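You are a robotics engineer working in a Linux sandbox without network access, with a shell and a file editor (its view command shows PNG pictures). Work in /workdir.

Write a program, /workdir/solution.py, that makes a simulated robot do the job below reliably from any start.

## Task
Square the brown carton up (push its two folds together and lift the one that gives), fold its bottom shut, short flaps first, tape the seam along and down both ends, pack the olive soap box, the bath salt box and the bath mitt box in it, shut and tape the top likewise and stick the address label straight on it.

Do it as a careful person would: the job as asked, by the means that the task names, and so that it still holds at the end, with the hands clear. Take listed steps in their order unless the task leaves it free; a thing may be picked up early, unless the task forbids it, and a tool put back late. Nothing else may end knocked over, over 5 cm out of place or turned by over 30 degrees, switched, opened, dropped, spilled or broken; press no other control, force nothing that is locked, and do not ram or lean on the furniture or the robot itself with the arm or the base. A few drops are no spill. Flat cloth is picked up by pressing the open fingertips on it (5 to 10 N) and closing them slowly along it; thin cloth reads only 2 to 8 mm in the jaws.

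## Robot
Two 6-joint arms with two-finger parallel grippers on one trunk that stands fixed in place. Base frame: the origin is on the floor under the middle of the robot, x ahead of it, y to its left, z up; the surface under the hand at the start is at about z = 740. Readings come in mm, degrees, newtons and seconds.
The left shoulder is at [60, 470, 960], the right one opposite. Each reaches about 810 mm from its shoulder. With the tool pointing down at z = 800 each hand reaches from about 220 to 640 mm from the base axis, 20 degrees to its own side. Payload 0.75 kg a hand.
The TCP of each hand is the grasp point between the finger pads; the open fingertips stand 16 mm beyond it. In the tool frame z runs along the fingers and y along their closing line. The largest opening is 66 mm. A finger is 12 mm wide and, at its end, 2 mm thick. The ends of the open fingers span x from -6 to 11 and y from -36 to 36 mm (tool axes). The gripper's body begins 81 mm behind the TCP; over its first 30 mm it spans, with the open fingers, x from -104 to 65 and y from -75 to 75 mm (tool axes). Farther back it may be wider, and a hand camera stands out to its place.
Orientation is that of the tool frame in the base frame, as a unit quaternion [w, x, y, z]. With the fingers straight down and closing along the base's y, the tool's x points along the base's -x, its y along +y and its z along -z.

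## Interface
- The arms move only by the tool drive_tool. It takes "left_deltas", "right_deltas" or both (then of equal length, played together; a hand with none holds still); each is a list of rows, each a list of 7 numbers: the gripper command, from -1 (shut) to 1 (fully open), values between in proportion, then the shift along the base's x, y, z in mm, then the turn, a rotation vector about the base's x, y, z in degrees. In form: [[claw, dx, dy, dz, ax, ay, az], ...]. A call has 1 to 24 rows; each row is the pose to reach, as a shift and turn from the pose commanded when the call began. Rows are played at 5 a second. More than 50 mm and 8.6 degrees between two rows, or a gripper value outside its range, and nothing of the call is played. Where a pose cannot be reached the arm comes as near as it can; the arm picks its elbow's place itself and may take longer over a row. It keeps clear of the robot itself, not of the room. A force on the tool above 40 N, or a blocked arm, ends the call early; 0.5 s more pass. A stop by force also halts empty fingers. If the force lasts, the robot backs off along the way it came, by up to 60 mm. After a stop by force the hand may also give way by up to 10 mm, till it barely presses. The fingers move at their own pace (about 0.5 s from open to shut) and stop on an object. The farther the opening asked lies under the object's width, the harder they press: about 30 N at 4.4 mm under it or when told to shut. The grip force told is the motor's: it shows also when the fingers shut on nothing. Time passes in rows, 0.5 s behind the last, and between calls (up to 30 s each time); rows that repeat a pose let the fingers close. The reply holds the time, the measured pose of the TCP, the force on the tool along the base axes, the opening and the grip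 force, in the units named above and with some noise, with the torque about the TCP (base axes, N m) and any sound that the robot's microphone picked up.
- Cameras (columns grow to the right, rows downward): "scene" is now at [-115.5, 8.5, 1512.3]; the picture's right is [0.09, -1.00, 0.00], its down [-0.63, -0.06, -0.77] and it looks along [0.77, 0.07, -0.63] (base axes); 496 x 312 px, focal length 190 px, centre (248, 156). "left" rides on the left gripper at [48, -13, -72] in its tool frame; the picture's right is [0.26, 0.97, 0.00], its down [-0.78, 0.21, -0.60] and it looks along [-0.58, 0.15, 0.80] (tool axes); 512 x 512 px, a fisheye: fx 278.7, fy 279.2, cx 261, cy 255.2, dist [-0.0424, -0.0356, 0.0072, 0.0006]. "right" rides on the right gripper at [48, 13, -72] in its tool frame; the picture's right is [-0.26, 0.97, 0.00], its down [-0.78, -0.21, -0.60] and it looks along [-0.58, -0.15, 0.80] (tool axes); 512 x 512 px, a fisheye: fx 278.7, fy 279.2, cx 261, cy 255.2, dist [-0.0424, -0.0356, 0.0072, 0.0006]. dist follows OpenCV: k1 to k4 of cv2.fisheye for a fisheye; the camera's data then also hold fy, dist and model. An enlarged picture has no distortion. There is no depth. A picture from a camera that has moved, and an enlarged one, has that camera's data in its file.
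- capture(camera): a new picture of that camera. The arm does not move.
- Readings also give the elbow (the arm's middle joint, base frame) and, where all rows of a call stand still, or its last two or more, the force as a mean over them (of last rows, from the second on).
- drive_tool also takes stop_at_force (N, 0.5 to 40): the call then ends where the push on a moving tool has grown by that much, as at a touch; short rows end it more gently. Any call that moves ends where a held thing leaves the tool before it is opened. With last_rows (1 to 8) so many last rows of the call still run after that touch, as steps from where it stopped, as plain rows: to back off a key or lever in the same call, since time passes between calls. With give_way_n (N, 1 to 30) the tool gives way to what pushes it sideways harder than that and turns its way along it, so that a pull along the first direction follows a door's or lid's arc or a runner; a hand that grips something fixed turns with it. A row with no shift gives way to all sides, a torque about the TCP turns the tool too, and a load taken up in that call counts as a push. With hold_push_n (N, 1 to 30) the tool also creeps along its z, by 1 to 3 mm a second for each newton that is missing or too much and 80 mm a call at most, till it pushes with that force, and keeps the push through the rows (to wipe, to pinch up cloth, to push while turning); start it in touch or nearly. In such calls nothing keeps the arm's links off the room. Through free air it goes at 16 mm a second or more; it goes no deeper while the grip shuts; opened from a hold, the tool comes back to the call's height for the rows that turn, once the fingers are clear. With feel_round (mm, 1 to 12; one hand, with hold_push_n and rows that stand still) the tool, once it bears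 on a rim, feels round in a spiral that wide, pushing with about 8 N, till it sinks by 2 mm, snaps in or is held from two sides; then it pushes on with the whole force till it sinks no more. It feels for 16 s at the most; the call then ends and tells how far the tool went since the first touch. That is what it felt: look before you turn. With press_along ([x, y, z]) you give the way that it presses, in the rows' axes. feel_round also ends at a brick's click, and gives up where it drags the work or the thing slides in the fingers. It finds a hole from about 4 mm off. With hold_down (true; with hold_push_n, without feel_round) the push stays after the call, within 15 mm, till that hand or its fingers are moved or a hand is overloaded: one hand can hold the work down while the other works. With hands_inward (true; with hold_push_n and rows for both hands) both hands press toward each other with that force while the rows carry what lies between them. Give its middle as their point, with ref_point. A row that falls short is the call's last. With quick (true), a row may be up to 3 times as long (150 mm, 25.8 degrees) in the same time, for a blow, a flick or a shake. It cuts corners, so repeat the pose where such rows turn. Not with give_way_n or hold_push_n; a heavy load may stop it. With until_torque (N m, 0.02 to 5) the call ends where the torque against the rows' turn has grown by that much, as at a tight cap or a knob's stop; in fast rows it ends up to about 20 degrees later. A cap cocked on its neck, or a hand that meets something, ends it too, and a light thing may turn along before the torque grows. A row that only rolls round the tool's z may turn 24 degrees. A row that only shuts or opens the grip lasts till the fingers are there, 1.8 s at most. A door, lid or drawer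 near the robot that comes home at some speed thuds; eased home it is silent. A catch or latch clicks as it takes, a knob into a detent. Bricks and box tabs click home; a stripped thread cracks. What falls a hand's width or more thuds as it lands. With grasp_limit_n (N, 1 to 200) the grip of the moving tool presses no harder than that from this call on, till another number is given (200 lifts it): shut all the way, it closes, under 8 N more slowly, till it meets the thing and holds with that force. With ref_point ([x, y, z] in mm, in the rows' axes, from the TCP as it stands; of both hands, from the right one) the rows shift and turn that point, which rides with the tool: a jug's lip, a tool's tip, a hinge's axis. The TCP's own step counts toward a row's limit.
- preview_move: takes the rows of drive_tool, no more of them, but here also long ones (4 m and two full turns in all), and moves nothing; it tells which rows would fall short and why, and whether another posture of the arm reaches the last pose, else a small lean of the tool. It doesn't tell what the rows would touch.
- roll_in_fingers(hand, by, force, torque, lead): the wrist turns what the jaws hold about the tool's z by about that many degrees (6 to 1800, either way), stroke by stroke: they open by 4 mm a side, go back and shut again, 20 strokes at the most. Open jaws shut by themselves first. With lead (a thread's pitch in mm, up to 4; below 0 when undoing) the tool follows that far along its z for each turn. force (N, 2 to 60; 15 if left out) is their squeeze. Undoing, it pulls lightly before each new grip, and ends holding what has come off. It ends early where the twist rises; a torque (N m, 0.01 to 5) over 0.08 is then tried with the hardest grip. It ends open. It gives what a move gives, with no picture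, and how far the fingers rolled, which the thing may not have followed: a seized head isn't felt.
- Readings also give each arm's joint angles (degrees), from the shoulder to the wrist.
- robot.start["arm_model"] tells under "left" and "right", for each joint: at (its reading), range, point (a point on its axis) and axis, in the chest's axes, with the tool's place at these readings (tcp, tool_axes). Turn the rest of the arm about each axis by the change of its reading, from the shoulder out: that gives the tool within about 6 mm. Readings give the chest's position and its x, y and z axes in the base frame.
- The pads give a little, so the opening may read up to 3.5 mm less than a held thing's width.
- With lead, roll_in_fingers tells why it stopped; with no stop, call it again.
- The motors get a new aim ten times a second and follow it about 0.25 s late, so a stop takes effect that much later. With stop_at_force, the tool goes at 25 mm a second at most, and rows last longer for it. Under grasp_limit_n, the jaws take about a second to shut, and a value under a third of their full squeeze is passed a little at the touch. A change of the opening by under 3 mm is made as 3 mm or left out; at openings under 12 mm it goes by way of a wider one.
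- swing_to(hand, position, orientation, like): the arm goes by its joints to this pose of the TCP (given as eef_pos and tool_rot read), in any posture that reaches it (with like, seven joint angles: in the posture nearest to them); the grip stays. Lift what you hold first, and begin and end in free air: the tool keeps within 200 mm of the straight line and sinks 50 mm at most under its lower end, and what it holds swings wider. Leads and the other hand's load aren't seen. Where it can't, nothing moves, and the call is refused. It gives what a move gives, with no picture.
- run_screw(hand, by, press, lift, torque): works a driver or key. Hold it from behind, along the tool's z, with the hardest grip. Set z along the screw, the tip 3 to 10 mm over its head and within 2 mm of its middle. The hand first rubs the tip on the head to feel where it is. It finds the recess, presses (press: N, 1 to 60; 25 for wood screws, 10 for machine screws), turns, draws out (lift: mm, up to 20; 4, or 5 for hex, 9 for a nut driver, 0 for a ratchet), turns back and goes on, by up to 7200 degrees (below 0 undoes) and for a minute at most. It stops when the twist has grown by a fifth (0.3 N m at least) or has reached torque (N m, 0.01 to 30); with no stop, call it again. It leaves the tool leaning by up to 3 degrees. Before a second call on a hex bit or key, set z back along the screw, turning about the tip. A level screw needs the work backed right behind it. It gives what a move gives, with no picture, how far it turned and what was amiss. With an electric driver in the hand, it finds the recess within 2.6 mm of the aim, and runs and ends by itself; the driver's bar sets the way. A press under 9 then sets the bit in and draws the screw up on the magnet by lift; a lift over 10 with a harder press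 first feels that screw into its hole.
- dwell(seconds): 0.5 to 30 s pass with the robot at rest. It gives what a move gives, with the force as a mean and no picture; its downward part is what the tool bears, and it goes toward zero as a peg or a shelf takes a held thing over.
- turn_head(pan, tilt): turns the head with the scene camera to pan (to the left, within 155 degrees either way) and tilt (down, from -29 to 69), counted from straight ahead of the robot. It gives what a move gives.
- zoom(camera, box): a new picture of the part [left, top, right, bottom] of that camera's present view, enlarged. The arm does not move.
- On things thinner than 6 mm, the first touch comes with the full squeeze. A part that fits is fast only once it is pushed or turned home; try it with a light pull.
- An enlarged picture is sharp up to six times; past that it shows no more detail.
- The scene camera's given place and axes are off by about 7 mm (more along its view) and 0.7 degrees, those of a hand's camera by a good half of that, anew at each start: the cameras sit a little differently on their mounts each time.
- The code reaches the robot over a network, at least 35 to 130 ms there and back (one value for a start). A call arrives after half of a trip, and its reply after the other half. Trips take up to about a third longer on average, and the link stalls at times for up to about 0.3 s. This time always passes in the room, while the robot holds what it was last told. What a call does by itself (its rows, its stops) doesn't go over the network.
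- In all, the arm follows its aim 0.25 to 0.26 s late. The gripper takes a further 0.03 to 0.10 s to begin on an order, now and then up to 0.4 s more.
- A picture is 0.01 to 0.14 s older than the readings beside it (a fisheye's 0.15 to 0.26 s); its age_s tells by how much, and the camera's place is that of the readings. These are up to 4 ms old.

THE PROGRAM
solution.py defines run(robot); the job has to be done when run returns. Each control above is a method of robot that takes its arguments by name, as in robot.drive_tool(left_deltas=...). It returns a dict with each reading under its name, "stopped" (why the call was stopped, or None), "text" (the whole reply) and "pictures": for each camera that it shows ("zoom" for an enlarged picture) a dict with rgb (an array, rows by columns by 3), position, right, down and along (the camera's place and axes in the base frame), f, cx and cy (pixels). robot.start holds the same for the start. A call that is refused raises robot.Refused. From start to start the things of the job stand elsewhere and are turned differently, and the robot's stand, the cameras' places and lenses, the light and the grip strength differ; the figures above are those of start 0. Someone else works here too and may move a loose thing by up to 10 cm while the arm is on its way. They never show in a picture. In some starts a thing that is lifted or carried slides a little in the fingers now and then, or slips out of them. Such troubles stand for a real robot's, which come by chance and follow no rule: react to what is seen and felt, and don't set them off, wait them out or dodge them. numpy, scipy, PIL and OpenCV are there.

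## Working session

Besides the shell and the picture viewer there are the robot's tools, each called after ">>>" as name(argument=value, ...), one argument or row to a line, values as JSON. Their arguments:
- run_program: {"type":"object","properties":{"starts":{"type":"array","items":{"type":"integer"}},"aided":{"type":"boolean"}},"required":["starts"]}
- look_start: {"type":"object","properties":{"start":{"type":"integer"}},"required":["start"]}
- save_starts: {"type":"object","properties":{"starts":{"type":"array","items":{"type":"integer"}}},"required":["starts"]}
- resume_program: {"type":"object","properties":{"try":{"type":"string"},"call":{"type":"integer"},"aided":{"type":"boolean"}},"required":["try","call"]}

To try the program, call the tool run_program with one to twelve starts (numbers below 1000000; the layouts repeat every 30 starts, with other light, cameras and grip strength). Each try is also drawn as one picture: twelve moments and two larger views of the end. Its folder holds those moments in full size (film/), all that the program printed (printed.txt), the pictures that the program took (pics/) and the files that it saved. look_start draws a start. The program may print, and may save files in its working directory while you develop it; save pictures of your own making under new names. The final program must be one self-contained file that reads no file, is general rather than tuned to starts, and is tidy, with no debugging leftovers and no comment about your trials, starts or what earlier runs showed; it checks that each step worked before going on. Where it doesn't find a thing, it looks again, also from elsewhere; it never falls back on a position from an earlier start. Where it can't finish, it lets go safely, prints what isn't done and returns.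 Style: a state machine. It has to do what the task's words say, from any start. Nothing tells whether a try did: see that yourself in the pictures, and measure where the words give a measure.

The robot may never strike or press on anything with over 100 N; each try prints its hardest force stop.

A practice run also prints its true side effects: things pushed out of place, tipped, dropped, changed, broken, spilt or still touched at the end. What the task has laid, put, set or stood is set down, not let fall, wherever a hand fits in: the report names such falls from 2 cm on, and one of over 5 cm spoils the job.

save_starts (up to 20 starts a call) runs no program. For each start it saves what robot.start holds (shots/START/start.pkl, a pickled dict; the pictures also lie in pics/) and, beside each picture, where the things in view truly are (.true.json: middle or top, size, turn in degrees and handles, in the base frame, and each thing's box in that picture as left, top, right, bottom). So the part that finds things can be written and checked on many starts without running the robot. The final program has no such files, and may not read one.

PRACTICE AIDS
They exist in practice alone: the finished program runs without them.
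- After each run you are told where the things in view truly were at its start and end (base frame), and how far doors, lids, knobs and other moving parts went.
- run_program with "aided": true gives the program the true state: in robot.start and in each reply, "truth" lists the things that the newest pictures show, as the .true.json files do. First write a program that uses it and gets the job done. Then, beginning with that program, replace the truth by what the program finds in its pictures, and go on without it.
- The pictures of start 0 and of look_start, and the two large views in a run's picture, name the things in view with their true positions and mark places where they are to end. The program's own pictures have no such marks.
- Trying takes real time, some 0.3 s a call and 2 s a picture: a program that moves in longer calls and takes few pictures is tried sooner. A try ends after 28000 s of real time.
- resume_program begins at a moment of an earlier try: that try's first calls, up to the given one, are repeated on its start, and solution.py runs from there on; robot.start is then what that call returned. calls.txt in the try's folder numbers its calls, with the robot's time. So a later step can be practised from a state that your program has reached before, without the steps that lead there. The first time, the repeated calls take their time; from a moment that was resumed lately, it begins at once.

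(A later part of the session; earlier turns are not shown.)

```bash
cd /workdir && sed -n 260,500p src/c_eye.py
```

```text
# ---------------------------------------------------------------- the eye

HEAD_TILT, HEAD_PANS = 50.0, (0.0, 18.0, -18.0)
CAMERA_SPREAD, OFFSET_SPREAD = vec(0.45, 0.45, 0.45, 4, 4, 7), vec(1.4, 0.3, 0.3, 3, 1.3, 2.7)
WORK_MIDDLE = vec(430, 0, TABLE)
PLAIN_EDGES, LEAST_EDGES = 480.0, 300.0
# The brown side plate of the tape gun passes for tape, and makes the gun seem turned toward it.
OUTLINE_BIAS = vec(0.6, 2, -2)


def grid(xs, ys):
    return np.stack(np.broadcast_arrays(xs[None], ys[:, None], TABLE), axis=2)


class Eye:
    """Finds things with the head camera, and calibrates that camera and the arms against each other."""

    def __init__(self, rig):
        self.rig, self.robot = rig, rig.robot
        self.camera = self.table_colour = self.pan = None
        self.error, self.front = np.zeros(6), 100.0
        self.sightings, self.touches = [], []

    def face(self, pan):
        if pan == self.pan:
            return
        self.robot.turn_head(pan=pan, tilt=HEAD_TILT)
        data = self.robot.capture(camera="scene")["pictures"]["scene"]
        self.pan, self.camera = pan, Camera.of(data)
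        if self.table_colour is None:
            tones = Picture(self.camera, data["rgb"], vec(120, 128, 120))
            samples = tones.values(data["rgb"], grid(np.arange(330, 600, 10), np.arange(-600, 600, 10))).reshape(-1, 3) + 1.0
            greyish = np.abs(np.log(samples[:, ::2] / samples[:, 1:2]) + 0.06).max(axis=1) < 0.15
            self.table_colour = np.median(samples[greyish], axis=0)

    def zoom(self, point, half_width):
        camera = self.camera.corrected(self.error)
        half = min(half_width * camera.scale(point) / PICTURE_SIZE[0], 0.5) * PICTURE_SIZE
        middle = np.clip(camera.project(point), half, PICTURE_SIZE - half)
        data = self.robot.zoom(camera="scene", box=[round(v) for v in (*(middle - half), *(middle + half))])["pictures"]["zoom"]
        return Camera.of(data), data["rgb"]

    def picture(self, camera, rgb):
        return Picture(camera.corrected(self.error), rgb, self.table_colour, self.front)

    def look(self, point, half_width):
        return self.picture(*self.zoom(point, half_width))

    def overview(self):
        return self.look(WORK_MIDDLE, 760)

    def search(self, name, attempt):
        """The first thing that attempt finds, while the head looks from one side and the other."""
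        for pan in HEAD_PANS:
            self.face(pan)
            found = attempt()
            if found is not None:
                return found
        raise Trouble(f"the {name} is not to be seen")

    # ------------------------------------------------------------ calibration

    def sight_hand(self, arm):
        self.sightings.append((arm, arm.reading, arm.width, *self.zoom(arm.pos, 180)))

    def note_touch(self, arm, z):
        self.touches.append((arm, arm.reading, z))

    def calibrate(self):
        """Fit the camera's error and the joints' offsets to the sighted fingertips and the touches of the table."""
        arms = self.rig.arms

        def pose(x, arm, reading):
            return arm.true_state(reading, x[6:].reshape(2, 6)[arms.index(arm)])[:2]

        def residuals(x):
            misses = []
            for (arm, reading, width, camera, _), (pixels, plainness) in zip(self.sightings, seen):
                pos, rot = pose(x, arm, reading)
                ends = pos + np.array([(0, side * (width / 2 + 1.3), TIP) for side in (-1, 1)]) @ rot.T
                misses.append((camera.corrected(x[:6]).project(ends) - pixels) / camera.scale(pos) * (plainness > 0.3)[:, None])
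            heights = [pos[2] + TIP * rot[2, 2] - z for arm, reading, z in self.touches for pos, rot in [pose(x, arm, reading)]]
            misses = np.ravel(misses) / 0.8
            return np.concatenate([np.sign(misses) * np.sqrt(loss(misses ** 2)), heights,
                                   x / np.r_[CAMERA_SPREAD, OFFSET_SPREAD, OFFSET_SPREAD]])

        def mild(square):
            return 2 * np.sqrt(1 + square) - 2

        x = np.concatenate([self.error, *(arm.offset for arm in arms)])
        for reach, loss in ((52, mild), (12, mild), (8, np.log1p))[2 * bool(x.any()):]:
            seen = [self.picture(camera, rgb).fingertips(*pose(x, arm, reading), width, reach)
                    for arm, reading, width, camera, rgb in self.sightings]
            fit = least_squares(residuals, x)
            x, self.error = fit.x, fit.x[:6]
        for arm, offset in zip(arms, x[6:].reshape(2, 6)):
            arm.set_offset(offset)
        misses = np.linalg.norm(fit.fun[:4 * len(seen)].reshape(-1, 2, 2), axis=2)
        good = (0 < misses) & (misses < 1.7)
        return [int(good[[sighting[0] is arm for sighting in self.sightings]].sum()) for arm in arms]

    # ------------------------------------------------------------ things

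    def flat_carton(self):
        return self.likeliest([Carton(vec(440, y, TABLE + CARD), turn(EZ, -95)) for y in (20, 160)])

    def likeliest(self, guesses, *flaps):
        """The carton, from the rough guess that fits it best; of its flaps, those given are measured too."""
        def attempt():
            picture = self.look(guesses[0].middle, 520)
            rough, _ = max((fit_carton(picture, guess, wide=True) for guess in guesses), key=lambda fit: fit[1])
            carton, edges = fit_carton(self.look(rough.middle, 300), rough, flaps)
            return carton if edges > LEAST_EDGES else None

        return self.search("carton", attempt)

    def nearest(self, prior, *flaps):
        self.face(0)
        return fit_carton(self.look(prior.middle, 300), prior, flaps)

    def carton(self, prior, *flaps):
        carton, edges = self.nearest(prior, *flaps)
        return carton if edges > PLAIN_EDGES and norm(carton.middle - prior.middle) < 40 else self.likeliest([prior], *flaps)

    def glimpse(self, prior, *flaps):
        """The carton while the hands hide much of it; prior, if too little of it shows."""
        carton, edges = self.nearest(prior, *flaps)
        print("  glimpse", round(edges))
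        return carton if edges > LEAST_EDGES and carton.is_near(prior, 35, 14) else prior

    def is_taped(self, top, run, across):
        """Whether the seam, and the wall under its last end, are warmer in colour than the card on either side."""
        seam = top + np.arange(-90, 91, 15)[:, None] * run
        wall = top + SEAM / 2 * run - vec(12, 22, 32)[:, None] * EZ
        picture = self.look(top, 260)
        points = np.vstack([seam, wall])[:, None] + vec(-12, 12, -48, -40, 40, 48)[:, None] * across
        warmth = picture.values(cv2.GaussianBlur(picture.warmth, (0, 0), 1), points)
        contrast = warmth[:, :2].min(axis=1) - np.median(warmth[:, 2:], axis=1)
        print("  tape", np.round(100 * contrast).astype(int).tolist())
        return contrast[:len(seam)].min() > 0.2 and contrast[len(seam):].min() > 0.04

    def shows_inside(self, carton, kind):
        picture = self.look(carton.middle, 300)
        inside = np.array([carton.point(u * LENGTH / 2, v * HEIGHT / 2, w * WIDTH) for u in (-1, 1) for v in (0, 1) for w in (0, 1)])
        return picture.total(picture.colours[kind.colour], [inside]) > 300 * picture.camera.scale(carton.middle) ** 2

    def still_shows(self, label):
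        picture = self.look(label.middle, 180)
        print("  white", picture.share(picture.colours["white"], [label.corners]))
        return picture.share(picture.colours["white"], [label.corners]) > 0.3

    def has_shifted(self, label):
        """Whether white shows beside where the label was found, or none at its far end. The poised hand may hide the rest."""
        picture = self.look(label.middle, 180)
        white, yaw = picture.colours["white"], bearing(label.along)
        own, around = (picture.total(white, [outline(label.middle, yaw, (LABEL_LENGTH + more, LABEL_WIDTH + more))]) for more in (8, 120))
        far_end = outline(label.middle + (LABEL_LENGTH / 2 - 5) * label.along, yaw, (8, LABEL_WIDTH))
        print("  shifted", round((around - own) / picture.camera.scale(label.middle) ** 2), round(picture.share(white, [far_end]), 2))
        return around - own > 200 * picture.camera.scale(label.middle) ** 2 or picture.share(white, [far_end]) < 0.2

    def has_moved(self, gun):
        """Whether the red of the gun shows beside where it was found. The hand above it may hide the rest."""
        picture = self.look(gun.origin, 270)
        scale = picture.camera.scale(gun.origin)
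        own = picture.silhouette([gun.origin + shape @ gun.axes.T for shape in (HANDLE_SHAPE, NECK_SHAPE, HUB_SHAPE)])
        red = cv2.morphologyEx(picture.colours["red"], cv2.MORPH_OPEN, np.ones((3, 3)))
        return red[cv2.distanceTransform(1 - own, cv2.DIST_L2, 3) > 6 * scale].sum() > 140 * scale ** 2

    def held_gun(self, gun, arm):
        """The gun as it now sits in the jaws: by its handle and roll, and more finely by the tape on its roller."""
        origin, axes = gun.pose(arm.pos, arm.rot)
        picture = self.look(origin + axes @ vec(60, -20, 0), 250)
        red, tape = picture.evidence("red", "dark"), 2 * ramp(picture.warmth, 0.8, 1.1) - 1
        roll = np.maximum(red, picture.evidence("amber", "dark")) / 10

        def covered(image, held, *shapes):
            origin, axes = held.pose(arm.pos, arm.rot)
            return picture.total(image, [origin + shape @ axes.T for shape in shapes]) / picture.camera.scale(origin) ** 2

        def body_score(x):
            held = gun.slipped(x[0], (x[1], 0, x[2]))
            return covered(red, held, HANDLE_SHAPE, NECK_SHAPE) + covered(roll, held, ROLL_SHAPE)

        fits = [climb(body_score, start, (4, 6, 6), 4) for start in ((0, 0, 0), (14, 0, 0), (0, 12, 0), (-5, 0, -18))]
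        angle, along, across = max(fits, key=lambda fit: fit[0])[1] - OUTLINE_BIAS
        slide = vec(along * (abs(along) > 9 and arm.width < HANDLE + 0.4), 0, across * (abs(across) > 10))
        rough = angle - math.degrees((across - slide[2]) / (ROLLER - gun.hand_pos)[0])

        def roller_score(x):
            return covered(tape, gun.slipped(x[0], slide), ROLLER_FRONT + x[1] * EY)

        start = max(itertools.product(rough + np.arange(-5, 6), range(-18, 13, 3)), key=roller_score)
        area, (fine, _) = climb(roller_score, start, (0.6, 2), 2)
        print("  pivot", rough, round(fine, 1), round(area), slide)
        return gun.slipped(fine if area > 180 else rough - 1.2, slide)

    def is_raised(self, carton, flap):
        """Whether a flap of the flat carton casts a shadow on the one below it."""
        picture = self.look(carton.middle, 300)
        hinge, along, out, _ = carton.with_flaps({flap: 0.0}).flap_frame(flap)
        points = hinge + np.linspace(-0.35, 0.35, 15)[:, None] * along + np.arange(-60, 58, 3)[:, None, None] * out
        light = picture.values(picture.light, points).mean(axis=1)
        print("  shadow", round(float(np.median(light) - light.min()), 2))
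        return np.median(light) - light.min() > 0.5

    def find(self, name, colour, place, half_width, fit, least_share):
        """A thing that shows as a patch of colour in a region: where that lies, then the thing's shape fitted to it."""
        def attempt():
            spot = self.overview().blob(colour, place, place[0, 2])
            if spot is not None:
                thing, share = fit(self.look(spot, half_width), spot)
                return thing if share > least_share else None

        return self.search(name, attempt)

    def gun(self):
        return self.find("tape gun", "red", region((230, 720), (-560, 20), GUN_LYING_Z), 270, fit_gun, 0.55)

    def box(self, kind):
        return self.find(kind.name, kind.colour, region((200, 780), (40, 700), TABLE + 45), 190,
                         lambda picture, spot: fit_box(picture, kind, spot), 0.3)

    def label(self):
        return self.find("label", "white", region((250, 600), (-700, -250), FEEDER_Z), 180, fit_label, 0.8)

    def stuck_label(self, place):
        return self.find("label", "white", outline(place.middle, 0, (260, 260)), 180, fit_label, 0.8)

    def lane(self, pin):
        """The table's front edge, the foot of the leaflet that stands behind the work, and what lies on either side."""
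        picture = self.overview()
        xs, ys = np.arange(204, 800, 2), np.arange(-450, 450, 6)
        table = picture.values(picture.colours["table"] * (picture.light > -0.35), grid(xs, ys)) > 0.5
        self.front = np.percentile(xs[cv2.erode(np.uint8(table), np.ones((1, 5)), anchor=(0, 0)).argmax(axis=1)], 30)
        white = np.uint8(picture.values(picture.colours["white"], grid(xs, ys)) > 0.5) * (np.abs(ys - 70) < 200)[:, None]
        board = cv2.morphologyEx(white, cv2.MORPH_OPEN, np.ones((5, 5))).any(axis=0) & (xs > 500)
        return Lane(self.front, xs[board][0] if board.any() else xs[-1], pin, self.gun(), [self.box(kind) for kind in BOXES])
```

```bash
cd /workdir && sed -n 1,400p src/c_job.py
```

```text
# ---------------------------------------------------------------- the job

PARKED = {LEFT: vec(250, 650, 1100), RIGHT: vec(250, -650, 1100)}
# Fingertips, azimuth, tilt and roll of the right hand and the way that its wrist is bent; the left one mirrors them.
SHOWN_POSES = (((390, -260, 940), (70, 30, -10), 1), ((330, -120, 870), (110, 35, 100), 1), ((340, 30, 870), (130, 35, 100), 1),
               ((410, -20, 940), (80, 55, 100), 1), ((340, 20, 870), (130, 45, 180), 1), ((420, -210, 870), (120, 35, -170), 1),
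               ((390, -170, 880), (50, 60, 10), 1), ((360, -240, 940), (80, 45, -100), 1), ((420, -250, 940), (60, 60, 180), -1),
               ((420, -150, 870), (120, 20, 160), -1))
TASKS = ("square the carton up", "fold the bottom shut", "tape the bottom", *(f"pack the {kind.name}" for kind in BOXES),
         "fold the top shut", "tape the top", "stick the label on")
END_NAMES = {BOTTOM: "bottom", TOP: "top"}
MOST_TRIES = {"slide_flat": 9, "raise_flap": 8, "fold_short_flaps": 6, "fold_near_flap": 7, "take_gun": 7, "hold_flaps": 7,
              "tape_first_end": 10, "place_carton": 6, "recover": 8, "review_squaring": 8, "review_flaps": 6, "review_taping": 7,
              "give_up": 1}
SPRING_BACK, OVER_SQUARE, LEAST_SQUARE, LEAST_FOLD = 54.0, 138.0, 80.0, 35.0
CREASE_TORQUE, PIN_FORCE = 240.0, 18.0
TAPE_END, TAPE_PRESS, MOST_PIVOT = 55.0, 8.0, 13.0
# Pressed on a wall, the gun gives toward the far flap by about so much.
WALL_DRIFT = 6.0
# Where its handle pries the jaws apart by these millimetres, the gun has turned by these degrees; for each, its roller runs so far ahead.
PRY_TURN, PRY_RUN = ((0, 4.2, 6), (0, 16, 19)), 15.0
SQUEEZE, SQUEEZE_OFFSET = 6.5, 29.0
GRIP_DEPTH, BOX_SQUEEZE, BOX_WEIGHT = 13.0, 12.0, 1.5
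PICK_TILTS = [(3, 0), (12, 0), (20, 0), (10, 8), (20, 8), (30, 0), (30, 8), (10, 16), (20, 16), (30, 16), (40, 8), (20, 24), (35, 24)]
LABEL_PITCHES, LABEL_ASIDES = (33, 42, 25, 50, 58), (18, 10, 25, 5, 0, 32)
CARRY_TILTS = [(3, 0), (8, 5), (12, 10), (16, 15), (20, 20), (26, 25)]


def choose(arm, routes, beside=None, easy=EASY_BEND, flex_sign=1):
    """The first route that the arm follows with ease, or else the one that stretches it least."""
    best, most = None, LEAST_BEND
    for route in routes:
        bend = arm.least_bend(route, flex_sign, beside)
        if bend >= easy:
            return route
        if bend > most:
            best, most = route, bend
    if best is None:
        raise Trouble(f"the work is out of the {arm.side} arm's reach")
    return best


def is_parked(arm):
    return norm(arm.aim.pos - PARKED[arm.side]) < 30


def crease_force(bend, radius):
    return CREASE_TORQUE / radius * float(np.clip(bend / SPRING_BACK, 0, 1))


def pitched(direction, pitch, bank, away):
    """Fingers down, their tips swung by pitch along direction and by bank to the side that lies toward away."""
    return turn(direction, bank * np.sign(np.cross(EZ, direction) @ away)) @ tool(bearing(direction), pitch)


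def between(start, end, share, height=0.0):
    """Turn and new middle of a carton on its way from start to end."""
    return (turn_by(share * turn_between(start.axes, end.axes)),
            start.middle + share * (end.middle - start.middle) + height * EZ)


class Job:
    """The state machine: each state is a method that does one step, checks it and names the next."""

    def __init__(self, robot):
        self.rig = Rig(robot)
        self.left, self.right = self.rig.arms
        self.eye = Eye(self.rig)
        self.carton = self.lane = self.gun = self.held = self.way_back = self.label_grasp = self.label_sign = None
        self.end = BOTTOM
        self.to_do, self.doubtful = list(TASKS), []
        self.roller_trim = np.zeros(3)
        self.tries = Counter()
        self.state = self.review = "calibrate"

    def step(self):
        state = self.state
        self.tries[state, len(self.to_do)] += 1
        try:
            if self.attempt > MOST_TRIES.get(state, 4):
                self.state = "give_up"
            else:
                self.state = getattr(self, state)()
        except (Trouble, self.rig.robot.Refused) as trouble:
            print(f"{state.replace('_', ' ')}: {trouble}")
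            self.state = None if state == "give_up" else "recover"

    @property
    def attempt(self):
        return self.tries[self.state, len(self.to_do)]

    @property
    def boxes_left(self):
        return [kind for kind in BOXES if f"pack the {kind.name}" in self.to_do]

    def tick(self, task):
        if task in self.to_do:
            self.to_do.remove(task)

    # ------------------------------------------------------------ when something goes wrong

    def let_go(self):
        """Put down what is held, and take both hands out of the way."""
        rig, (held, arms) = self.rig, self.held or (None, ())
        if held == "gun" and self.right.width > 10:
            with suppress(Trouble):
                self.clear_gun()
            self.lay_gun_down()
        elif held == "label":
            rig.grip(self.right, jaws(10))
        elif held == "box" and self.left.width > 10:
            self.put_box_back()
        elif held == "carton":
            if len(arms) > 1 or arms[0].width > 0.8:
                rig.lower(arms, min(arm.tip[2] for arm in arms) - TABLE - 25, step=6)
            rig.move({arm: Aim(grip=jaws(arm.width + 20), load=NO_LOAD) for arm in arms}, pause=4)
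        self.held = None
        rig.move({arm: Aim(load=NO_LOAD) for arm in rig.arms}, grasp_limit_n=200)
        for arm in rig.arms:
            if not is_parked(arm):
                for up in (970 - arm.tip[2], 60, 0) * int(arm.tip[2] < 1100):
                    with suppress(Trouble):
                        self.withdraw(arm, 60, max(up, 0))
                        break
        self.park(*rig.arms)

    def put_box_back(self):
        """Back along the way that the box has come; if that fails, it is set down where it is."""
        rig, left = self.rig, self.left
        passed = self.way_back[0]
        risen = replace(passed, pos=np.append(left.pos[:2], passed.pos[2]))
        try:
            rig.go(left, *[risen] * int(passed.pos[2] > left.pos[2]), *self.way_back, step=14)
        except Trouble:
            rig.lower([left], left.tip[2] - TABLE - 40, step=6)
        rig.grip(left, jaws(left.width + 16), grasp_limit_n=200)

    def recover(self):
        self.let_go()
        return self.review

    def give_up(self):
        print("Not done: " + ", ".join(self.doubtful + self.to_do))
        self.let_go()

    def lying_guesses(self):
        lying = replace(self.carton, origin=(TABLE + CARD) * EZ, axes=turn(EZ, -90))
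        return [replace(lying, shear=shear).moved(self.carton.middle, 0) for shear in (2, 38, 90)]

    def review_squaring(self):
        """Go on from how the carton lies or stands."""
        standing = replace(self.carton, shear=90).standing(self.carton.middle, WORK_HEADING, bottom_up=True)
        self.carton = self.eye.likeliest([*self.lying_guesses(), standing])
        self.carton = self.eye.carton(self.carton, BACK_BOTTOM)
        if self.carton.shear < 10:
            return "slide_flat"
        return "place_carton" if not self.carton.lying else "stand_up" if self.carton.shear > LEAST_SQUARE else "make_room"

    def review_flaps(self):
        """Go on from how far the flaps are folded."""
        near, far = (self.flap_toward(side * self.seam[2]) for side in (-1, 1))
        raised = -40.0 * (far == BACK_BOTTOM)
        guesses = [self.carton.with_flaps({**dict.fromkeys(self.short_flaps, short), near: near_angle, far: far_angle})
                   for short, near_angle, far_angle in ((0, 0, raised), (65, 0, raised), (87, 50, raised), (87, 50, 50), (90, 90, 90))]
        self.carton = self.eye.likeliest(guesses + self.lying_guesses() * (self.end == BOTTOM), near, far)
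        if self.carton.lying:
            self.review = "review_squaring"
            return self.review
        if self.carton.flaps[far] > LEAST_FOLD:
            return "take_gun"
        if self.carton.flaps[near] > LEAST_FOLD:
            return "fold_near_flap"
        self.carton = self.eye.carton(self.carton, *self.short_flaps)
        return "place_carton"

    def review_taping(self):
        """Go on from where the carton stands, be its flaps down or sprung up."""
        self.carton = self.eye.likeliest([self.carton.with_flaps(dict.fromkeys(self.long_flaps, angle)) for angle in (50.0, 90.0)])
        return "take_gun"

    def review_turn(self):
        """Go on from which end of the carton is up."""
        spot, direction = self.carton.middle, bearing(self.seam[1])
        self.carton = self.eye.likeliest([self.carton.standing(spot, direction, bottom_up) for bottom_up in (True, False)])
        self.end = TOP if self.carton.axes[2, 1] > 0 else BOTTOM
        return "place_carton" if self.end == TOP else "turn_over"

    def review_packing(self):
        """Go on from which boxes are in the carton."""
        self.carton = self.eye.likeliest([self.carton])
        for kind in self.boxes_left:
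            if self.eye.shows_inside(self.carton, kind):
                self.tick(f"pack the {kind.name}")
        return "place_carton"

    # ------------------------------------------------------------ moves that several states use

    def park(self, *arms):
        for arm in arms:
            if not is_parked(arm):
                self.rig.swing(arm, Aim(PARKED[arm.side], tool(0, 0), load=NO_LOAD))

    def hover(self, arm, aim, height=110.0):
        """Swing in above aim, as high as the arm reaches."""
        options = [replace(aim, pos=aim.pos + EZ * height * share) for share in (1, 0.8, 0.6, 0.4, 0.2)]
        self.rig.swing(arm, max(options, key=lambda above: min(arm.least_bend([above, aim]), EASY_BEND)))

    def arrive(self, arm, aim, height=110.0):
        self.hover(arm, aim, height)
        self.rig.go(arm, aim)

    def withdraw(self, arm, back, up):
        """Draw the hand back along its fingers and up, less far up where the arm would be stretched."""
        rig = self.rig
        away = arm.aim.pos - back * arm.aim.rot[:, 2]
        homeward = unit((arm.shoulder - away) * (1, 1, 0))
        rig.go(arm, *choose(arm, ([Aim(arm.aim.pos - 25 * arm.aim.rot[:, 2] + 8 * EZ + inward / 4 * homeward, load=NO_LOAD),
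                                   Aim(away + up * EZ + inward * homeward)]
                                  for inward in (0, 15, 30, 45, 60)), flex_sign=1 if arm.planned[4] > 0 else -1), step=14)

    def touch_down(self, arm, point, rot, table=False):
        """Lower the shut fingertips onto a level face at point; returns the height that they read there."""
        self.rig.go(arm, tip_at(point + 9 * EZ, rot), tip_at(point + 5 * EZ, rot))
        if not self.rig.lower([arm], 21):
            raise Trouble("the fingers found no surface")
        if table and abs(arm.tip[2] - TABLE) < 7:
            self.eye.note_touch(arm, TABLE + 0.5)
        return arm.tip[2]

    def stand_back(self, expected, *flaps):
        """Take the hands out of the view, and see how the carton has come to stand."""
        self.carton = expected
        self.park(*self.rig.arms)
        self.carton = self.eye.carton(expected, *flaps)

    def confirm_carton(self):
        """Look once more with the hands poised: someone may have moved the carton meanwhile."""
        seen, _ = self.eye.nearest(self.carton)
        if not seen.is_near(self.carton, 12, 6):
            self.carton = seen
            raise Trouble("the carton is not where it was")

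    # ------------------------------------------------------------ squaring up

    def calibrate(self):
        """Each hand shows its open fingers to the head camera in several postures."""
        self.park(self.left, self.right)
        self.eye.face(0)
        for arm in self.rig.arms:
            for point, (azimuth, tilt, roll), flex_sign in SHOWN_POSES:
                self.rig.swing(arm, tip_at(vec(*point) * (1, arm.sign, 1), tool(arm.sign * azimuth, tilt, arm.sign * roll)), flex_sign)
                self.eye.sight_hand(arm)
            self.park(arm)
        if min(self.eye.calibrate()) < 10:
            raise Trouble("the fingers are not plain to see")
        return "survey"

    def survey(self):
        self.review = "survey"
        self.lane = self.eye.lane(self.left.nearest_press(tool(0, 44, 90), PIN_FORCE))
        self.carton = self.eye.flat_carton()
        self.review = "review_squaring"
        return "slide_flat"

    def slide_flat(self):
        """Draw the flat carton to where both hands can work on it."""
        rig, carton, goal = self.rig, self.carton, self.lane.flat_place(self.carton)
        if goal is None or self.attempt % 4 == 0:
            return "raise_flap"
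        routes = {}
        for arm, along in ((self.left, -35), (self.right, 175)):
            spot = carton.point(along, 0, 8)
            path = [middle + spin @ (spot - carton.middle)
                    for spin, middle in (between(carton, goal, share) for share in np.linspace(0, 1, 6))]
            toward = bearing(path[3] - arm.shoulder)
            routes[arm] = choose(arm, ([tip_at(p, tool(toward, tilt, 90), grip=SHUT) for p in path]
                                       for tilt in (12, 22, 32, 40, 46)))
        for arm, route in routes.items():
            self.arrive(arm, replace(route[0], pos=route[0].pos + 20 * EZ))
            self.confirm_carton()
            drop = self.touch_down(arm, route[0].pos + TIP * route[0].rot[:, 2], route[0].rot) - TABLE - 11.5
            pull = 3 * unit(route[-1].pos - route[0].pos)
            routes[arm] = [replace(aim, pos=aim.pos + drop * EZ, load=wrench(min(i, 1) * pull - 7 * EZ))
                           for i, aim in enumerate(route)]
        rig.move(routes, step=8, pause=2)
        rig.relax(*rig.arms)
        rig.move({arm: Aim(arm.pos + 70 * EZ) for arm in rig.arms})
        self.stand_back(replace(goal, flaps=carton.flaps))
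        return "slide_flat"

    def bend_flap(self, goal, push, ajar):
        """Hold the flat carton down and bend its upper bottom flap up: by its edge, or from below if it is ajar."""
        rig, left, right, carton = self.rig, self.left, self.right, self.carton
        _, v, _ = carton.axes.T
        hold, = choose(right, ([tip_at(spot, tool(bearing(spot - right.shoulder) + 25, tilt), grip=SHUT)]
                               for spot in (carton.point(along, 5, 20) for along in (80, 110, 140))
                               for tilt in (35, 42, 48, 54)))
        self.arrive(right, hold)
        self.confirm_carton()
        self.touch_down(right, hold.pos + TIP * hold.rot[:, 2] - 11.5 * EZ, hold.rot)
        rig.press(right, -23 * EZ)

        hinge = carton.point(60, -HEIGHT / 2, 0)
        beside = hinge - (FLAP + 14) * v - CARD * EZ
        rot = choose(left, ([tip_at(point, tool(bearing(v) + aside, tilt, roll)) for point in (beside, beside + 90 * EZ, hinge + FLAP * EZ)]
                            for roll in (90, -90) for aside in (0, -15, -30, -42, -54, -66) for tilt in (44, 38, 32)))[0].rot

        def arc(angle, radius, inward=0.0, onward=0.0):
            out, on = sin(angle) * EZ - cos(angle) * v, sin(angle) * v + cos(angle) * EZ
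            return tip_at(hinge + 5.6 * EZ + radius * out, rot, onward * on - inward * out)

        self.arrive(left, tip_at(beside + 18 * EZ, rot, grip=SHUT))
        if ajar:
            rig.go(left, arc(8, FLAP + 12), arc(12, FLAP - 8), step=5)
        else:
            hinge[2] = self.touch_down(left, beside + 1.4 * EZ, rot, table=True) - 1.4
            rig.go(left, tip_at(hinge - (FLAP + 12) * v + 8 * EZ, rot), step=4)
            rig.settle(left, tolerance=1.5)
            rig.go(left, tip_at(hinge - (FLAP - 6) * v + 8 * EZ, rot), tip_at(hinge - (FLAP - 6) * v + 8 * EZ, rot, 3 * v),
                   tip_at(hinge - (FLAP - 6) * v + 3.6 * EZ, rot, 3 * v), step=3)
            hinge += v * ((left.tip - hinge) @ v + FLAP - 1)
        rig.go(left, *(arc(a, FLAP - 5, 4, min(push, a / 4)) for a in (6, 15, 25, 35, 45, 60, 75, goal)[2 * ajar:]), step=4)
        rig.go(left, *(arc(a, FLAP - 9) for a in (75, 60, 45, 30)), step=7)
        rig.go(left, arc(25, FLAP + 16))
        rig.relax(right)
        rig.move({right: Aim(right.aim.pos + 90 * EZ), left: Aim(left.aim.pos + 60 * EZ)})
        self.stand_back(carton.with_flaps({BACK_BOTTOM: -41.0}), BACK_BOTTOM)

    def raise_flap(self):
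        """Bare the lower bottom flap, by which the carton can then be pinned."""
        if self.eye.is_raised(self.carton, BACK_BOTTOM):
            return "open_carton" if self.carton.flaps[BACK_BOTTOM] < -LEAST_FOLD else "raise_flap_further"
        self.bend_flap(90, 4, ajar=False)
        return "raise_flap"

    def raise_flap_further(self):
        self.bend_flap(102, 7, ajar=True)
        return "open_carton"

    def shear(self, goal, hold=0):
        """Pin the front flap, push the right fold toward the left one and lift it, till the walls stand at goal."""
        rig, left, right, carton = self.rig, self.left, self.right, self.carton
        u, v, _ = carton.axes.T
        flat = carton.shear < 10
        spot = carton.point(62 if flat else 5, -HEIGHT / 2 - FLAP + 10, 1.4)

        def pinning(rot):
            """The fingertips dig into the card, so they are twisted out of it and drawn off its edge."""
            upright, twisted = turn(np.cross(EZ, v), 7) @ rot, rolled(rot, -28 * np.sign(rot[2, 1]))
            return [tip_at(spot - 24 * v + 90 * EZ, rot), tip_at(spot - 18 * v + 26 * EZ, rot, grip=SHUT),
                    tip_at(spot, rot, -PIN_FORCE * EZ), tip_at(spot, rot, -6 * EZ), tip_at(spot, twisted, -6 * EZ),
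                    tip_at(spot + 2 * EZ, twisted), tip_at(spot + 5 * EZ, rot, grip=jaws(12)), tip_at(spot + 5 * EZ - 16 * v, upright),
                    tip_at(spot + 26 * EZ - 22 * v, upright), tip_at(spot + 232 * EZ - 34 * v, upright)]

        def overhang(rot):
            """How far the hand reaches over the fingertips, where the raised flap has to pass."""
            return max(((HAND_CORNERS - TIP * EZ) @ rot.T @ v).max(), -18) * flat

        rots = [tool(bearing(v) + aside, tilt, roll) for roll in (90, -90)
                for aside in (0, -12, -22, -32, -42, -52, -60) for tilt in (47, 44, 41, 38, 35)]
        before = choose(left, map(pinning, sorted(rots, key=overhang)), easy=48 if flat else EASY_BEND)[1]
        print("  pin", round(spot[0]), round(overhang(before.rot)))
        self.arrive(left, before)
        self.confirm_carton()
        spot[2] = self.touch_down(left, spot, before.rot)
        rig.press(left, -PIN_FORCE * EZ)

        hinge = carton.point(LENGTH / 2, -34 if flat else -20, 0)

        def arc(angle, radius, inward=0.0, onward=0.0):
            out, on = cos(angle) * u + sin(angle) * EZ, cos(angle) * EZ - sin(angle) * u
            toward = np.interp(angle, (10, 90), (bearing(-u), bearing(hinge - right.shoulder) + 15))
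            rot = tool(toward, np.interp(angle, (2, 12, 60, 140), (7, 18, 35, 55) if flat else (42, 42, 42, 55)), 90)
            return tip_at(hinge + radius * out, rot, onward * on - inward * out, SHUT)

        push = 7 + 2 * self.attempt

        def lift(angle):
            if not flat:
                return arc(angle - np.interp(angle, (50, 80), (5, 2)), WIDTH - 12, np.interp(angle, (25, 70), (2, 0)), 3)
            radius, inward, onward = (np.interp(angle, (25, 70), ends) for ends in ((WIDTH, WIDTH - 12), (push, 0), (2, 3)))
            return arc(angle - np.interp(angle, (0, 60), (0, 2)), radius, inward, onward)

        def braced(route, pin=left.aim.load):
            return {right: route, left: [Aim(load=pin + wrench(0.4 * flat * max(-aim.load[:3] @ u - 3, 0) * u)) for aim in route]}

        if flat:
            start = arc(0, WIDTH + 13)
            self.arrive(right, replace(start, pos=start.pos + 10 * EZ))
            hinge[2] = self.touch_down(right, hinge + (WIDTH + 13) * u - CARD * EZ, start.rot, table=True) + CARD
            rig.go(right, arc(0.4, WIDTH + 12), step=4)
            rig.settle(right)
            rig.go(right, arc(0.4, WIDTH), arc(0.4, WIDTH, 6), step=4)
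            hinge += u * np.clip((right.tip - hinge) @ u - WIDTH - 2, -10, 10)
            rig.move(braced([arc(0.4, WIDTH, push), lift(5), lift(10)]), step=4)
        else:
            over_gun = (hinge + (WIDTH + 34) * u)[1] < self.lane.gun_side
            below = max(carton.shear - 12, over_gun * (24 - 2 * self.attempt))
```

```bash
cd /workdir && sed -n 400,800p src/c_job.py
```

```text
            below = max(carton.shear - 12, over_gun * (24 - 2 * self.attempt))
            self.arrive(right, arc(below, WIDTH + 24 if carton.shear < 60 else WIDTH - 12))
            rig.go(right, arc(below + 1, WIDTH - 12), step=8)
        rig.move(braced([lift(a) for a in np.linspace(max(carton.shear, 10), goal, 12)[1:]]), step=7, pause=2)
        if hold:
            rig.wait(hold)
        note(self, "pushed")
        rest = goal - SPRING_BACK
        rig.go(right, *(arc(a, WIDTH - 10) for a in np.linspace(goal, rest - 14, 6)[1:]), arc(rest - 14, WIDTH + 25), step=14)
        *loosening, drawn, clear, high = pinning(before.rot)[3:]
        rig.go(left, *loosening, pause=2)
        rig.go(left, drawn, clear, step=8)
        rig.move({right: Aim(right.aim.pos + 70 * EZ), left: high})
        if flat:
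            self.eye.calibrate()
        self.stand_back(replace(carton, shear=rest), BACK_BOTTOM)

    def open_carton(self):
        self.shear(98)
        if self.carton.shear < 20:
            raise Trouble("the carton has stayed flat")
        return "make_room"

    def carry_by_flap(self, flap, goal, lift):
        """Take the carton by a long flap and set it down as goal."""
        rig, left, carton = self.rig, self.left, self.carton
        hinge, along, out, normal = carton.flap_frame(flap)
        u = unit(along) * np.sign(along @ (hinge - left.shoulder))
        hinge = hinge + u * ((carton.middle - hinge) @ u)

        def route(splay, aside):
            rot = tool_along(-out * cos(splay) + u * sin(splay), normal)
            point = hinge + 45 * out - aside * u

            def carried(share, height):
                spin, middle = between(carton, goal, share, height)
                return Aim(middle + spin @ (point - carton.middle), spin @ rot, SHUT)

            return [Aim(point - 55 * rot[:, 2], rot, jaws(46), NO_LOAD), Aim(point),
                    *(carried(share, lift) for share in np.linspace(0, 1, 7)), carried(1, min(lift, 8)), carried(1, -2)]

        before, grasp, *carried = choose(left, (route(splay, aside) for aside in (0, 25, 50) for splay in (15, 8, 25, 0, 35)))
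        self.arrive(left, before, 70)
        self.confirm_carton()
        rig.go(left, grasp, step=14)
        rig.grip(left, SHUT)
        if not 0.8 < left.width < 8:
            raise Trouble("the flap is not between the fingers")
        self.held = "carton", [left]
        rig.go(left, *carried[:-2], step=18, swivel=5)
        note(self, "carried")
        rig.go(left, *carried[-2:], step=6)
        rig.grip(left, jaws(30))
        self.held = None
        rig.shift(left, -55 * left.aim.rot[:, 2], step=14)

    def make_room(self):
        goal = replace(self.carton, origin=self.lane.squaring_place(), axes=turn(EZ, -90))
        if self.carton.is_near(goal, 15 * self.attempt, 5 * self.attempt):
            return "square"
        self.carry_by_flap(BACK_BOTTOM, goal, 25)
        self.rig.shift(self.left, 40 * EZ)
        self.stand_back(goal)
        return "make_room"

    def square(self):
        self.shear(OVER_SQUARE, hold=28)
        return "stand_up" if self.carton.shear > LEAST_SQUARE else "make_room"

    def stand_up(self):
        self.tick("square the carton up")
        goal = self.carton.standing(*self.lane.taping_place(), bottom_up=True)
        self.carry_by_flap(BACK_BOTTOM, goal, 70)
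        self.stand_back(goal, BACK_BOTTOM)
        return "place_carton"

    def place_carton(self):
        """Slide the standing carton by its far flap to where the next step is within reach."""
        packing = self.end == TOP and self.boxes_left
        self.review = "review_packing" if packing else "review_flaps"
        spot, direction = self.lane.packing_place() if self.end == TOP else self.lane.taping_place()
        _, run, across = self.seam
        goal = self.carton.moved(spot, wrap(direction - bearing(run), 180))
        if self.carton.is_near(goal, 10 + 4 * self.attempt, 4 + 2 * self.attempt):
            return "take_box" if packing else "fold_short_flaps"
        self.carry_by_flap(self.flap_toward(across), goal, 2)
        self.stand_back(goal)
        return "place_carton"

    # ------------------------------------------------------------ shutting

    def on_flap(self, flap, angle, radius, rot, shift):
        """Aim with the shut fingertips on a flap's outside, when it is folded by angle."""
        bent = self.carton.with_flaps({flap: angle})
        hinge, _, out, normal = bent.flap_frame(flap)
        force = crease_force(angle - self.carton.flaps[flap], radius)
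        corner = 5 * abs(rot[:, 0] @ normal) + 2 * abs(rot[:, 1] @ normal)
        return tip_at(hinge + radius * out + (CARD + corner) * normal + shift, rot, -force * normal, SHUT)

    @property
    def seam(self):
        """Middle of the shut flaps' outside, the way that the tape runs, and the way across it to the far flap."""
        u = self.carton.axes[:, 0]
        run = u * np.sign(u @ heading(WORK_HEADING))
        return self.carton.middle + (HEIGHT + CARD) / 2 * EZ, run, np.cross(run, EZ)

    @property
    def long_flaps(self):
        return (FRONT, self.end), (BACK, self.end)

    @property
    def short_flaps(self):
        return (LEFT_WALL, self.end), (RIGHT_WALL, self.end)

    def flap_toward(self, direction):
        return max(((wall, self.end) for wall in range(4)), key=lambda flap: self.carton.wall_frame(flap[0])[2] @ direction)

    def short_fold(self, flap, goal, radii, leans, sideways, roll):
        """The hand turns sideways less as it goes down, to keep its body off the near flap's corner."""
        inward = -self.carton.wall_frame(flap[0])[2]
        return [self.on_flap(flap, angle, np.interp(angle, (30, 70, 95), radii), rolled(rot, roll), -6 * self.seam[2])
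                for angle in np.linspace(-16, goal, 12)
                for rot in [tool_leaning(inward, np.interp(angle, (-10, 35, 70), leans), np.interp(angle, (-16, 60), sideways))]]

    def fold_short_flaps(self):
        """Both at once, so that the pushes cancel."""
        rig, left, right = self.rig, self.left, self.right
        _, run, _ = self.seam
        pushes = (self.short_fold(self.flap_toward(-run), 106, (54, 39, 26), leans, (sideways - 7, sideways), -90)
                  for sideways in range(-14, -39, -2) for leans in ((42, 56, 62), (30, 54, 62)))
        routes = {left: choose(left, (self.short_fold(self.flap_toward(run), 116, (54, 48, 46), (32, 32, 24), (sideways, sideways), roll)
                                      for roll in (180, 195, 210) for sideways in (0, -8, -16))),
                  right: choose(right, (route for route in pushes if self.lane.room(route) > 4), easy=48)}
        for arm, route in routes.items():
            self.hover(arm, route[0], 70)
        self.confirm_carton()
        rig.move({arm: route[0] for arm, route in routes.items()})
        rig.move({arm: route[1:6] for arm, route in routes.items()}, step=7)
        print("  short", right.lag @ run, -left.lag @ run)
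        if (right.lag - left.lag) @ run > 35:
            rig.move({arm: [route[0], Aim(route[0].pos + 50 * EZ)] for arm, route in routes.items()}, step=12)
            self.stand_back(self.carton)
            return "spread_long_flaps"
        rig.move({arm: route[6:] for arm, route in routes.items()}, step=7)
        print("  shortz", right.lag[2], left.lag[2])
        note(self, "shorts")
        if not -20 < right.lag[2] < 10:
            raise Trouble("a short flap has not come down")
        self.carton = self.eye.glimpse(self.carton.with_flaps(dict.fromkeys(self.short_flaps, 110.0)))
        return "hand_over"

    def spread_long_flaps(self):
        """A long flap that leans inward bars the short ones: bend both outward."""
        rig, (_, _, across) = self.rig, self.seam
        flaps = {self.left: self.flap_toward(across), self.right: self.flap_toward(-across)}

        def route(flap, lean, sideways):
            rest, inward = min(self.carton.flaps[flap], 0), -self.carton.wall_frame(flap[0])[2]
            rot = rolled(tool_leaning(inward, lean, sideways), -90)

            def beside(angle, push, height):
                hinge, _, out, _ = self.carton.with_flaps({flap: angle}).flap_frame(flap)
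                return tip_at(hinge + FLAP * out + (9 + lean / 3) * inward + height * EZ, rot, -push * inward, SHUT)

            return [beside(rest + 14, 0, 25), beside(rest + 14, 0, -14), beside(rest, 0, -14), beside(rest - 17, 3, -14),
                    beside(rest + 6, 0, -14), beside(rest + 6, 0, 45)]

        routes = {arm: choose(arm, (route(flap, lean, sideways) for lean in (15, 22, 29) for sideways in (0, 10, 20, -10)))
                  for arm, flap in flaps.items()}
        for arm, aims in routes.items():
            self.arrive(arm, aims[0], 50)
        rig.settle(*rig.arms, tolerance=2)
        rig.move({arm: aims[1:4] for arm, aims in routes.items()}, step=5, pause=2)
        note(self, "spread")
        rig.move({arm: aims[4:] for arm, aims in routes.items()}, step=12)
        self.stand_back(self.carton.with_flaps({flap: min(self.carton.flaps[flap], -3.0) for flap in self.long_flaps}))
        return "place_carton"

    def hand_over(self):
        """The open left hand takes both short flaps over, with a finger on each."""
        rig, left, right = self.rig, self.left, self.right
        _, run, _ = self.seam
        near, far = self.flap_toward(run), self.flap_toward(-run)

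        def holding(lean):
            top, run, across = self.seam
            rot = rolled(tool_leaning(-run, lean, -4), 180)
            low = top + 36 * across - 5 * run - 19 * EZ
            return [tip_at(low + 23 * run + 70 * EZ, rot, grip=OPEN), tip_at(low + 23 * run + 4 * EZ, rot), tip_at(low, rot)]

        hold = choose(left, (holding(lean) for lean in (10, 13, 16, 19, 22, 26)), beside=(right, right.planned))
        rig.go(right, Aim(load=wrench(-9.5 * EZ)))
        rig.relax(left)
        note(self, "folded")
        rig.go(left, Aim(left.aim.pos + 55 * EZ + 10 * run), hold[0], step=14)
        before, self.carton = self.carton, self.eye.glimpse(self.carton.with_flaps({near: 68.0}))
        hold = [replace(aim, pos=aim.pos + self.carton.middle - before.middle) for aim in hold]
        rig.go(left, hold[0])
        rig.settle(left, tolerance=2)
        rig.go(left, *hold[1:], step=8)
        note(self, "over")
        rig.relax(right)
        self.withdraw(right, 75, 85)
        note(self, "held")
        self.carton = self.eye.glimpse(self.carton.with_flaps({near: 104.0, far: 96.0}))
        return "fold_near_flap"

    def fold_near_flap(self):
        """The right fingertips press on the flap's edge, which keeps the carton on its feet, and lead it round."""
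        rig, left, right = self.rig, self.left, self.right
        top, run, across = self.seam
        flap = self.flap_toward(-across)
        rest = self.carton.flaps[flap]
        outward = (6, 9, 2, -3, 13)[(self.attempt - 1) % 5]

        def pose(angle, sideways, aside, clear=0.0):
            hinge, _, out, normal = self.carton.with_flaps({flap: angle}).flap_frame(flap)
            rot = rolled(tool_leaning(across, np.interp(angle, (0, 45, 80), (15, 25, 42)), sideways), -90)
            radius, squeeze = np.interp(angle, (45, 80), (FLAP + 1, 46)), np.interp(angle, (45, 70), (5, 0))
            point = hinge + (radius + clear) * out + np.interp(angle, (0, 45, 60), (outward, 4, 7)) * normal - aside * run
            force = -squeeze * out - crease_force(angle - rest, radius) * normal
            return tip_at(point, rot, force * (clear == 0), SHUT)

        fold = choose(right, ([pose(rest, sideways, aside, 16), pose(rest, sideways, aside, 0.1),
                               *(pose(angle, sideways, aside) for angle in np.linspace(rest, 89, 10))]
                              for aside in (55, 65, 75, 85) for sideways in (20, 28, 12, 36)), beside=(left, left.planned))
        self.arrive(right, fold[0], 60)
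        rig.settle(right)
        rig.go(right, *fold[1:3], step=5, pause=1)
        print("  edge", right.lag)
        on_edge = right.lag[2] < 3
        if on_edge:
            rig.go(right, *fold[3:7], step=5)
            print("  half", right.lag)
        if not on_edge or right.lag[2] > 5.5:
            rig.go(right, replace(fold[0], pos=np.append(right.pos[:2], fold[0].pos[2] + 10)), Aim(fold[0].pos + 40 * EZ), step=12)
            self.carton = self.eye.glimpse(self.carton, flap)
            return "fold_near_flap"
        if right.lag[2] < -10:
            rig.go(right, *fold[5:1:-1], fold[0], step=8)
            raise Trouble("the long flap is caught on a short one")
        rig.go(right, *fold[7:], step=5, pause=1)
        rig.press(right, -15 * EZ)
        print("  near", right.tip[2] - top[2])
        if abs(right.tip[2] - top[2] - 3) > 10:
            raise Trouble("the long flap has not come down")
        self.carton = self.carton.with_flaps({flap: 88.0, **dict.fromkeys(self.short_flaps, 90.0)})
        if not is_parked(left):
            self.withdraw(left, 80, 50)
            self.park(left)
        self.carton = self.eye.glimpse(self.carton, self.flap_toward(across))
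        return "fold_far_flap"

    def fold_far_flap(self):
        """The right hand holds the carton by the shut flap while the left one pushes the last flap over."""
        rig, left, right = self.rig, self.left, self.right
        _, run, across = self.seam
        flap = self.flap_toward(across)
        rest = self.carton.flaps[flap]

        def pose(angle, sideways, shift):
            rot = rolled(tool_leaning(-across, np.interp(angle, (-50, 30), (78, 45)), sideways), -90)
            return self.on_flap(flap, angle, np.interp(angle, (0, 60), (60, 52)), rot, shift * run)

        fold = choose(left, ([pose(angle, sideways, shift) for angle in (rest - 18, *np.linspace(rest, 89, 12))]
                             for shift in (-15, 10, 35) for sideways in (15, 25, 35)), beside=(right, right.planned))
        self.arrive(left, replace(fold[0], pos=fold[0].pos - 45 * fold[0].rot[:, 2]), 90)
        rig.go(left, fold[0])
        braced = [Aim(load=right.aim.load - wrench(0.5 * (aim.load[:3] @ across) * across)) for aim in fold]
        rig.move({left: fold[1:], right: braced[1:]}, step=6, pause=2)
        for force in (11, 15, 19):
            rig.go(left, tip_at(fold[-1].pos + TIP * fold[-1].rot[:, 2], fold[-1].rot, -force * EZ), pause=2)
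            if left.lag[2] > -5:
                break
        note(self, "shut")
        rig.wait(8)
        rig.relax(left, right)
        rig.move({arm: Aim(arm.aim.pos + 25 * EZ - 70 * arm.aim.rot[:, 2]) for arm in rig.arms}, step=14)
        self.stand_back(self.carton.with_flaps(dict.fromkeys(self.long_flaps, 50.0)), *self.long_flaps)
        if min(self.carton.flaps[flap] for flap in self.long_flaps) < LEAST_FOLD:
            raise Trouble("a long flap is not folded")
        return "take_gun"

    # ------------------------------------------------------------ taping

    def take_gun(self):
        rig, right = self.rig, self.right
        self.tick(f"fold the {END_NAMES[self.end]} shut")
        self.review = "review_taping"
        self.gun = gun = self.eye.gun()
        self.roller_trim = np.zeros(3)
        grasp = tip_at(gun.origin + gun.axes @ GUN_GRASP, gun.axes @ tool(0, GUN_TILT, 180), grip=jaws(50))
        self.arrive(right, replace(grasp, pos=grasp.pos - 55 * grasp.rot[:, 2]), 70)
        rig.settle(right, tolerance=1.5)
        if self.eye.has_moved(gun):
            raise Trouble("the tape gun is not where it was")
        rig.go(right, grasp, step=10)
        rig.grip(right, SHUT)
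        if not 16 < right.width < 26:
            raise Trouble("the tape gun's handle is not between the fingers")
        self.held = "gun", [right]
        gun.hand_pos, gun.hand_rot = gun.axes.T @ (right.pos - gun.origin), gun.axes.T @ right.rot
        rig.go(right, *self.tipping()[1:], step=14, swivel=5)
        rig.go(right, gun.tipped(ON_NOSE, 25), self.gun_lifted(), step=20)
        rig.go(right, self.gun_ready())
        self.follow_gun()
        if abs(self.gun.pivot) > MOST_PIVOT + max(self.attempt - 3, 0) or self.gun.hand_pos[2] - gun.hand_pos[2] > 13:
            raise Trouble("the tape gun has slipped in the jaws")
        return "hold_flaps"

    def tipping(self):
        """Aims from the lying gun to the one on its nose. Beside the carton, the hand rises before it swings aside."""
        gun = self.gun
        routes = ([gun.slipped(gun.pivot * (angle / ON_NOSE - 1)).tipped(angle, delay=delay) for angle in np.linspace(0, ON_NOSE, 13)]
                  for delay in (0, 7, 14, 20))
        return max(routes, key=lambda route: (self.right.least_bend(route) > 0, min(*map(self.carton.gap, route), 25)))

    def follow_gun(self):
        """See how the gun sits in the jaws, and reckon with that from now on; returns how far off the roller was."""
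        note_gun(self)
        before, self.gun = self.gun, self.eye.held_gun(self.gun, self.right)
        return norm(before.roller(self.right) - self.gun.roller(self.right))

    def clear_gun(self):
        """Lift the gun off the carton, wherever it is there, and bring it back before the first end."""
        rig, right = self.rig, self.right
        top, run, _ = self.seam
        along = (self.gun.roller(right) - top) @ run + SEAM / 2
        self.roller_trim = np.zeros(3)
        if along > SEAM - 20:
            rig.go(right, self.roller_at(SEAM + 60, 0, 30), self.roller_at(SEAM + 60, 60, 0), step=10)
        if along > -5:
            rig.go(right, self.roller_at(min(along, SEAM - 60), 60, -20), step=12)
        if along > -45:
            rig.go(right, self.gun_ready(), step=20)

    def gun_lifted(self):
        aim = self.gun.tipped(ON_NOSE, 110)
        homeward = unit((self.right.shoulder - aim.pos) * (1, 1, 0))
        return choose(self.right, ([replace(aim, pos=aim.pos + inward * homeward)] for inward in (0, 15, 30, 45)), easy=64)[0]

    def hold_flaps(self):
        """The left hand presses both long flaps flat, with a finger on each."""
        rig, left = self.rig, self.left
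        top, run, across = self.seam
        spot = top + 45 * run + 2 * across
        above, flat = choose(left, ([tip_at(spot + 75 * EZ, rot, grip=OPEN), tip_at(spot + 2 * EZ, rot, -12 * EZ)]
                                    for lean in (30, 24, 36) for roll in (0, 180)
                                    for rot in [rolled(tool_leaning(-run, lean, closing=across), roll)]))
        self.arrive(left, above, 50)
        rig.settle(left, tolerance=2)
        self.confirm_carton()
        rig.go(left, flat, step=9, pause=2)
        self.carton = self.eye.glimpse(self.carton.with_flaps(dict.fromkeys(self.long_flaps, 90.0)))
        return "tape_first_end"

    def roller_at(self, along, height, lean, onward=0.0, down=0.0):
        """Aim with the roller's axle along the seam from its first end and above it, pushing onward and down.

        A turn of the gun in the jaws is made good as far as the arm's reach allows.
        """
        top, run, _ = self.seam
        roller = top + (along - SEAM / 2) * run + height * EZ + self.roller_trim
        aims = [self.gun.hanging(roller, run, lean, onward * run - down * EZ, share * self.gun.pivot) for share in (0, 0.15, 0.3, 0.45)]
        return max(aims, key=lambda aim: min(self.right.bend(aim), EASY_BEND))

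    @property
    def prying(self):
        return max(self.right.width - HANDLE, 0)

    @property
    def roller_lag(self):
        return self.gun.roller(self.right.aim) - self.gun.roller(self.right)

    def gun_ready(self):
        ready = self.roller_at(-60, 25, 5)
        return replace(ready, pos=ready.pos - 30 * self.seam[2])

    def stick_on_first_wall(self):
        """Roll a short way up the wall, harder each time, till tape is heard to come off; returns that push."""
        rig, right, at = self.rig, self.right, self.roller_at
        wall, low, high = -ROLLER_RADIUS, -TAPE_END, -24
        for push in (6, 8, 10):
            rig.go(right, at(wall, low, 3), at(wall, low, 3, push), step=5, pause=2)
            rips = rig.heard["rip"]
            rig.go(right, at(wall, high, 3, push), step=3)
            if rig.heard["rip"] > rips:
                return push
            rig.go(right, at(wall - 18, high, 3), at(wall - 18, low, 3), step=10)
        raise Trouble("the tape does not stick")

    def tape_first_end(self):
        """Press the tape on the end wall, roll it up the wall and lead it over the edge; anew, if it is heard to snap there."""
        rig, right, at = self.rig, self.right, self.roller_at
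        wall, above = -ROLLER_RADIUS, ROLLER_RADIUS + 13
        self.roller_trim = -WALL_DRIFT * self.seam[2]
        rig.go(right, at(wall - 30, -TAPE_END, 3), step=12)
        rig.settle(right, tolerance=2)
        push = self.stick_on_first_wall()
        snaps = rig.heard["snap"]
        rig.go(right, at(wall, -3, 3, push), step=3)
```

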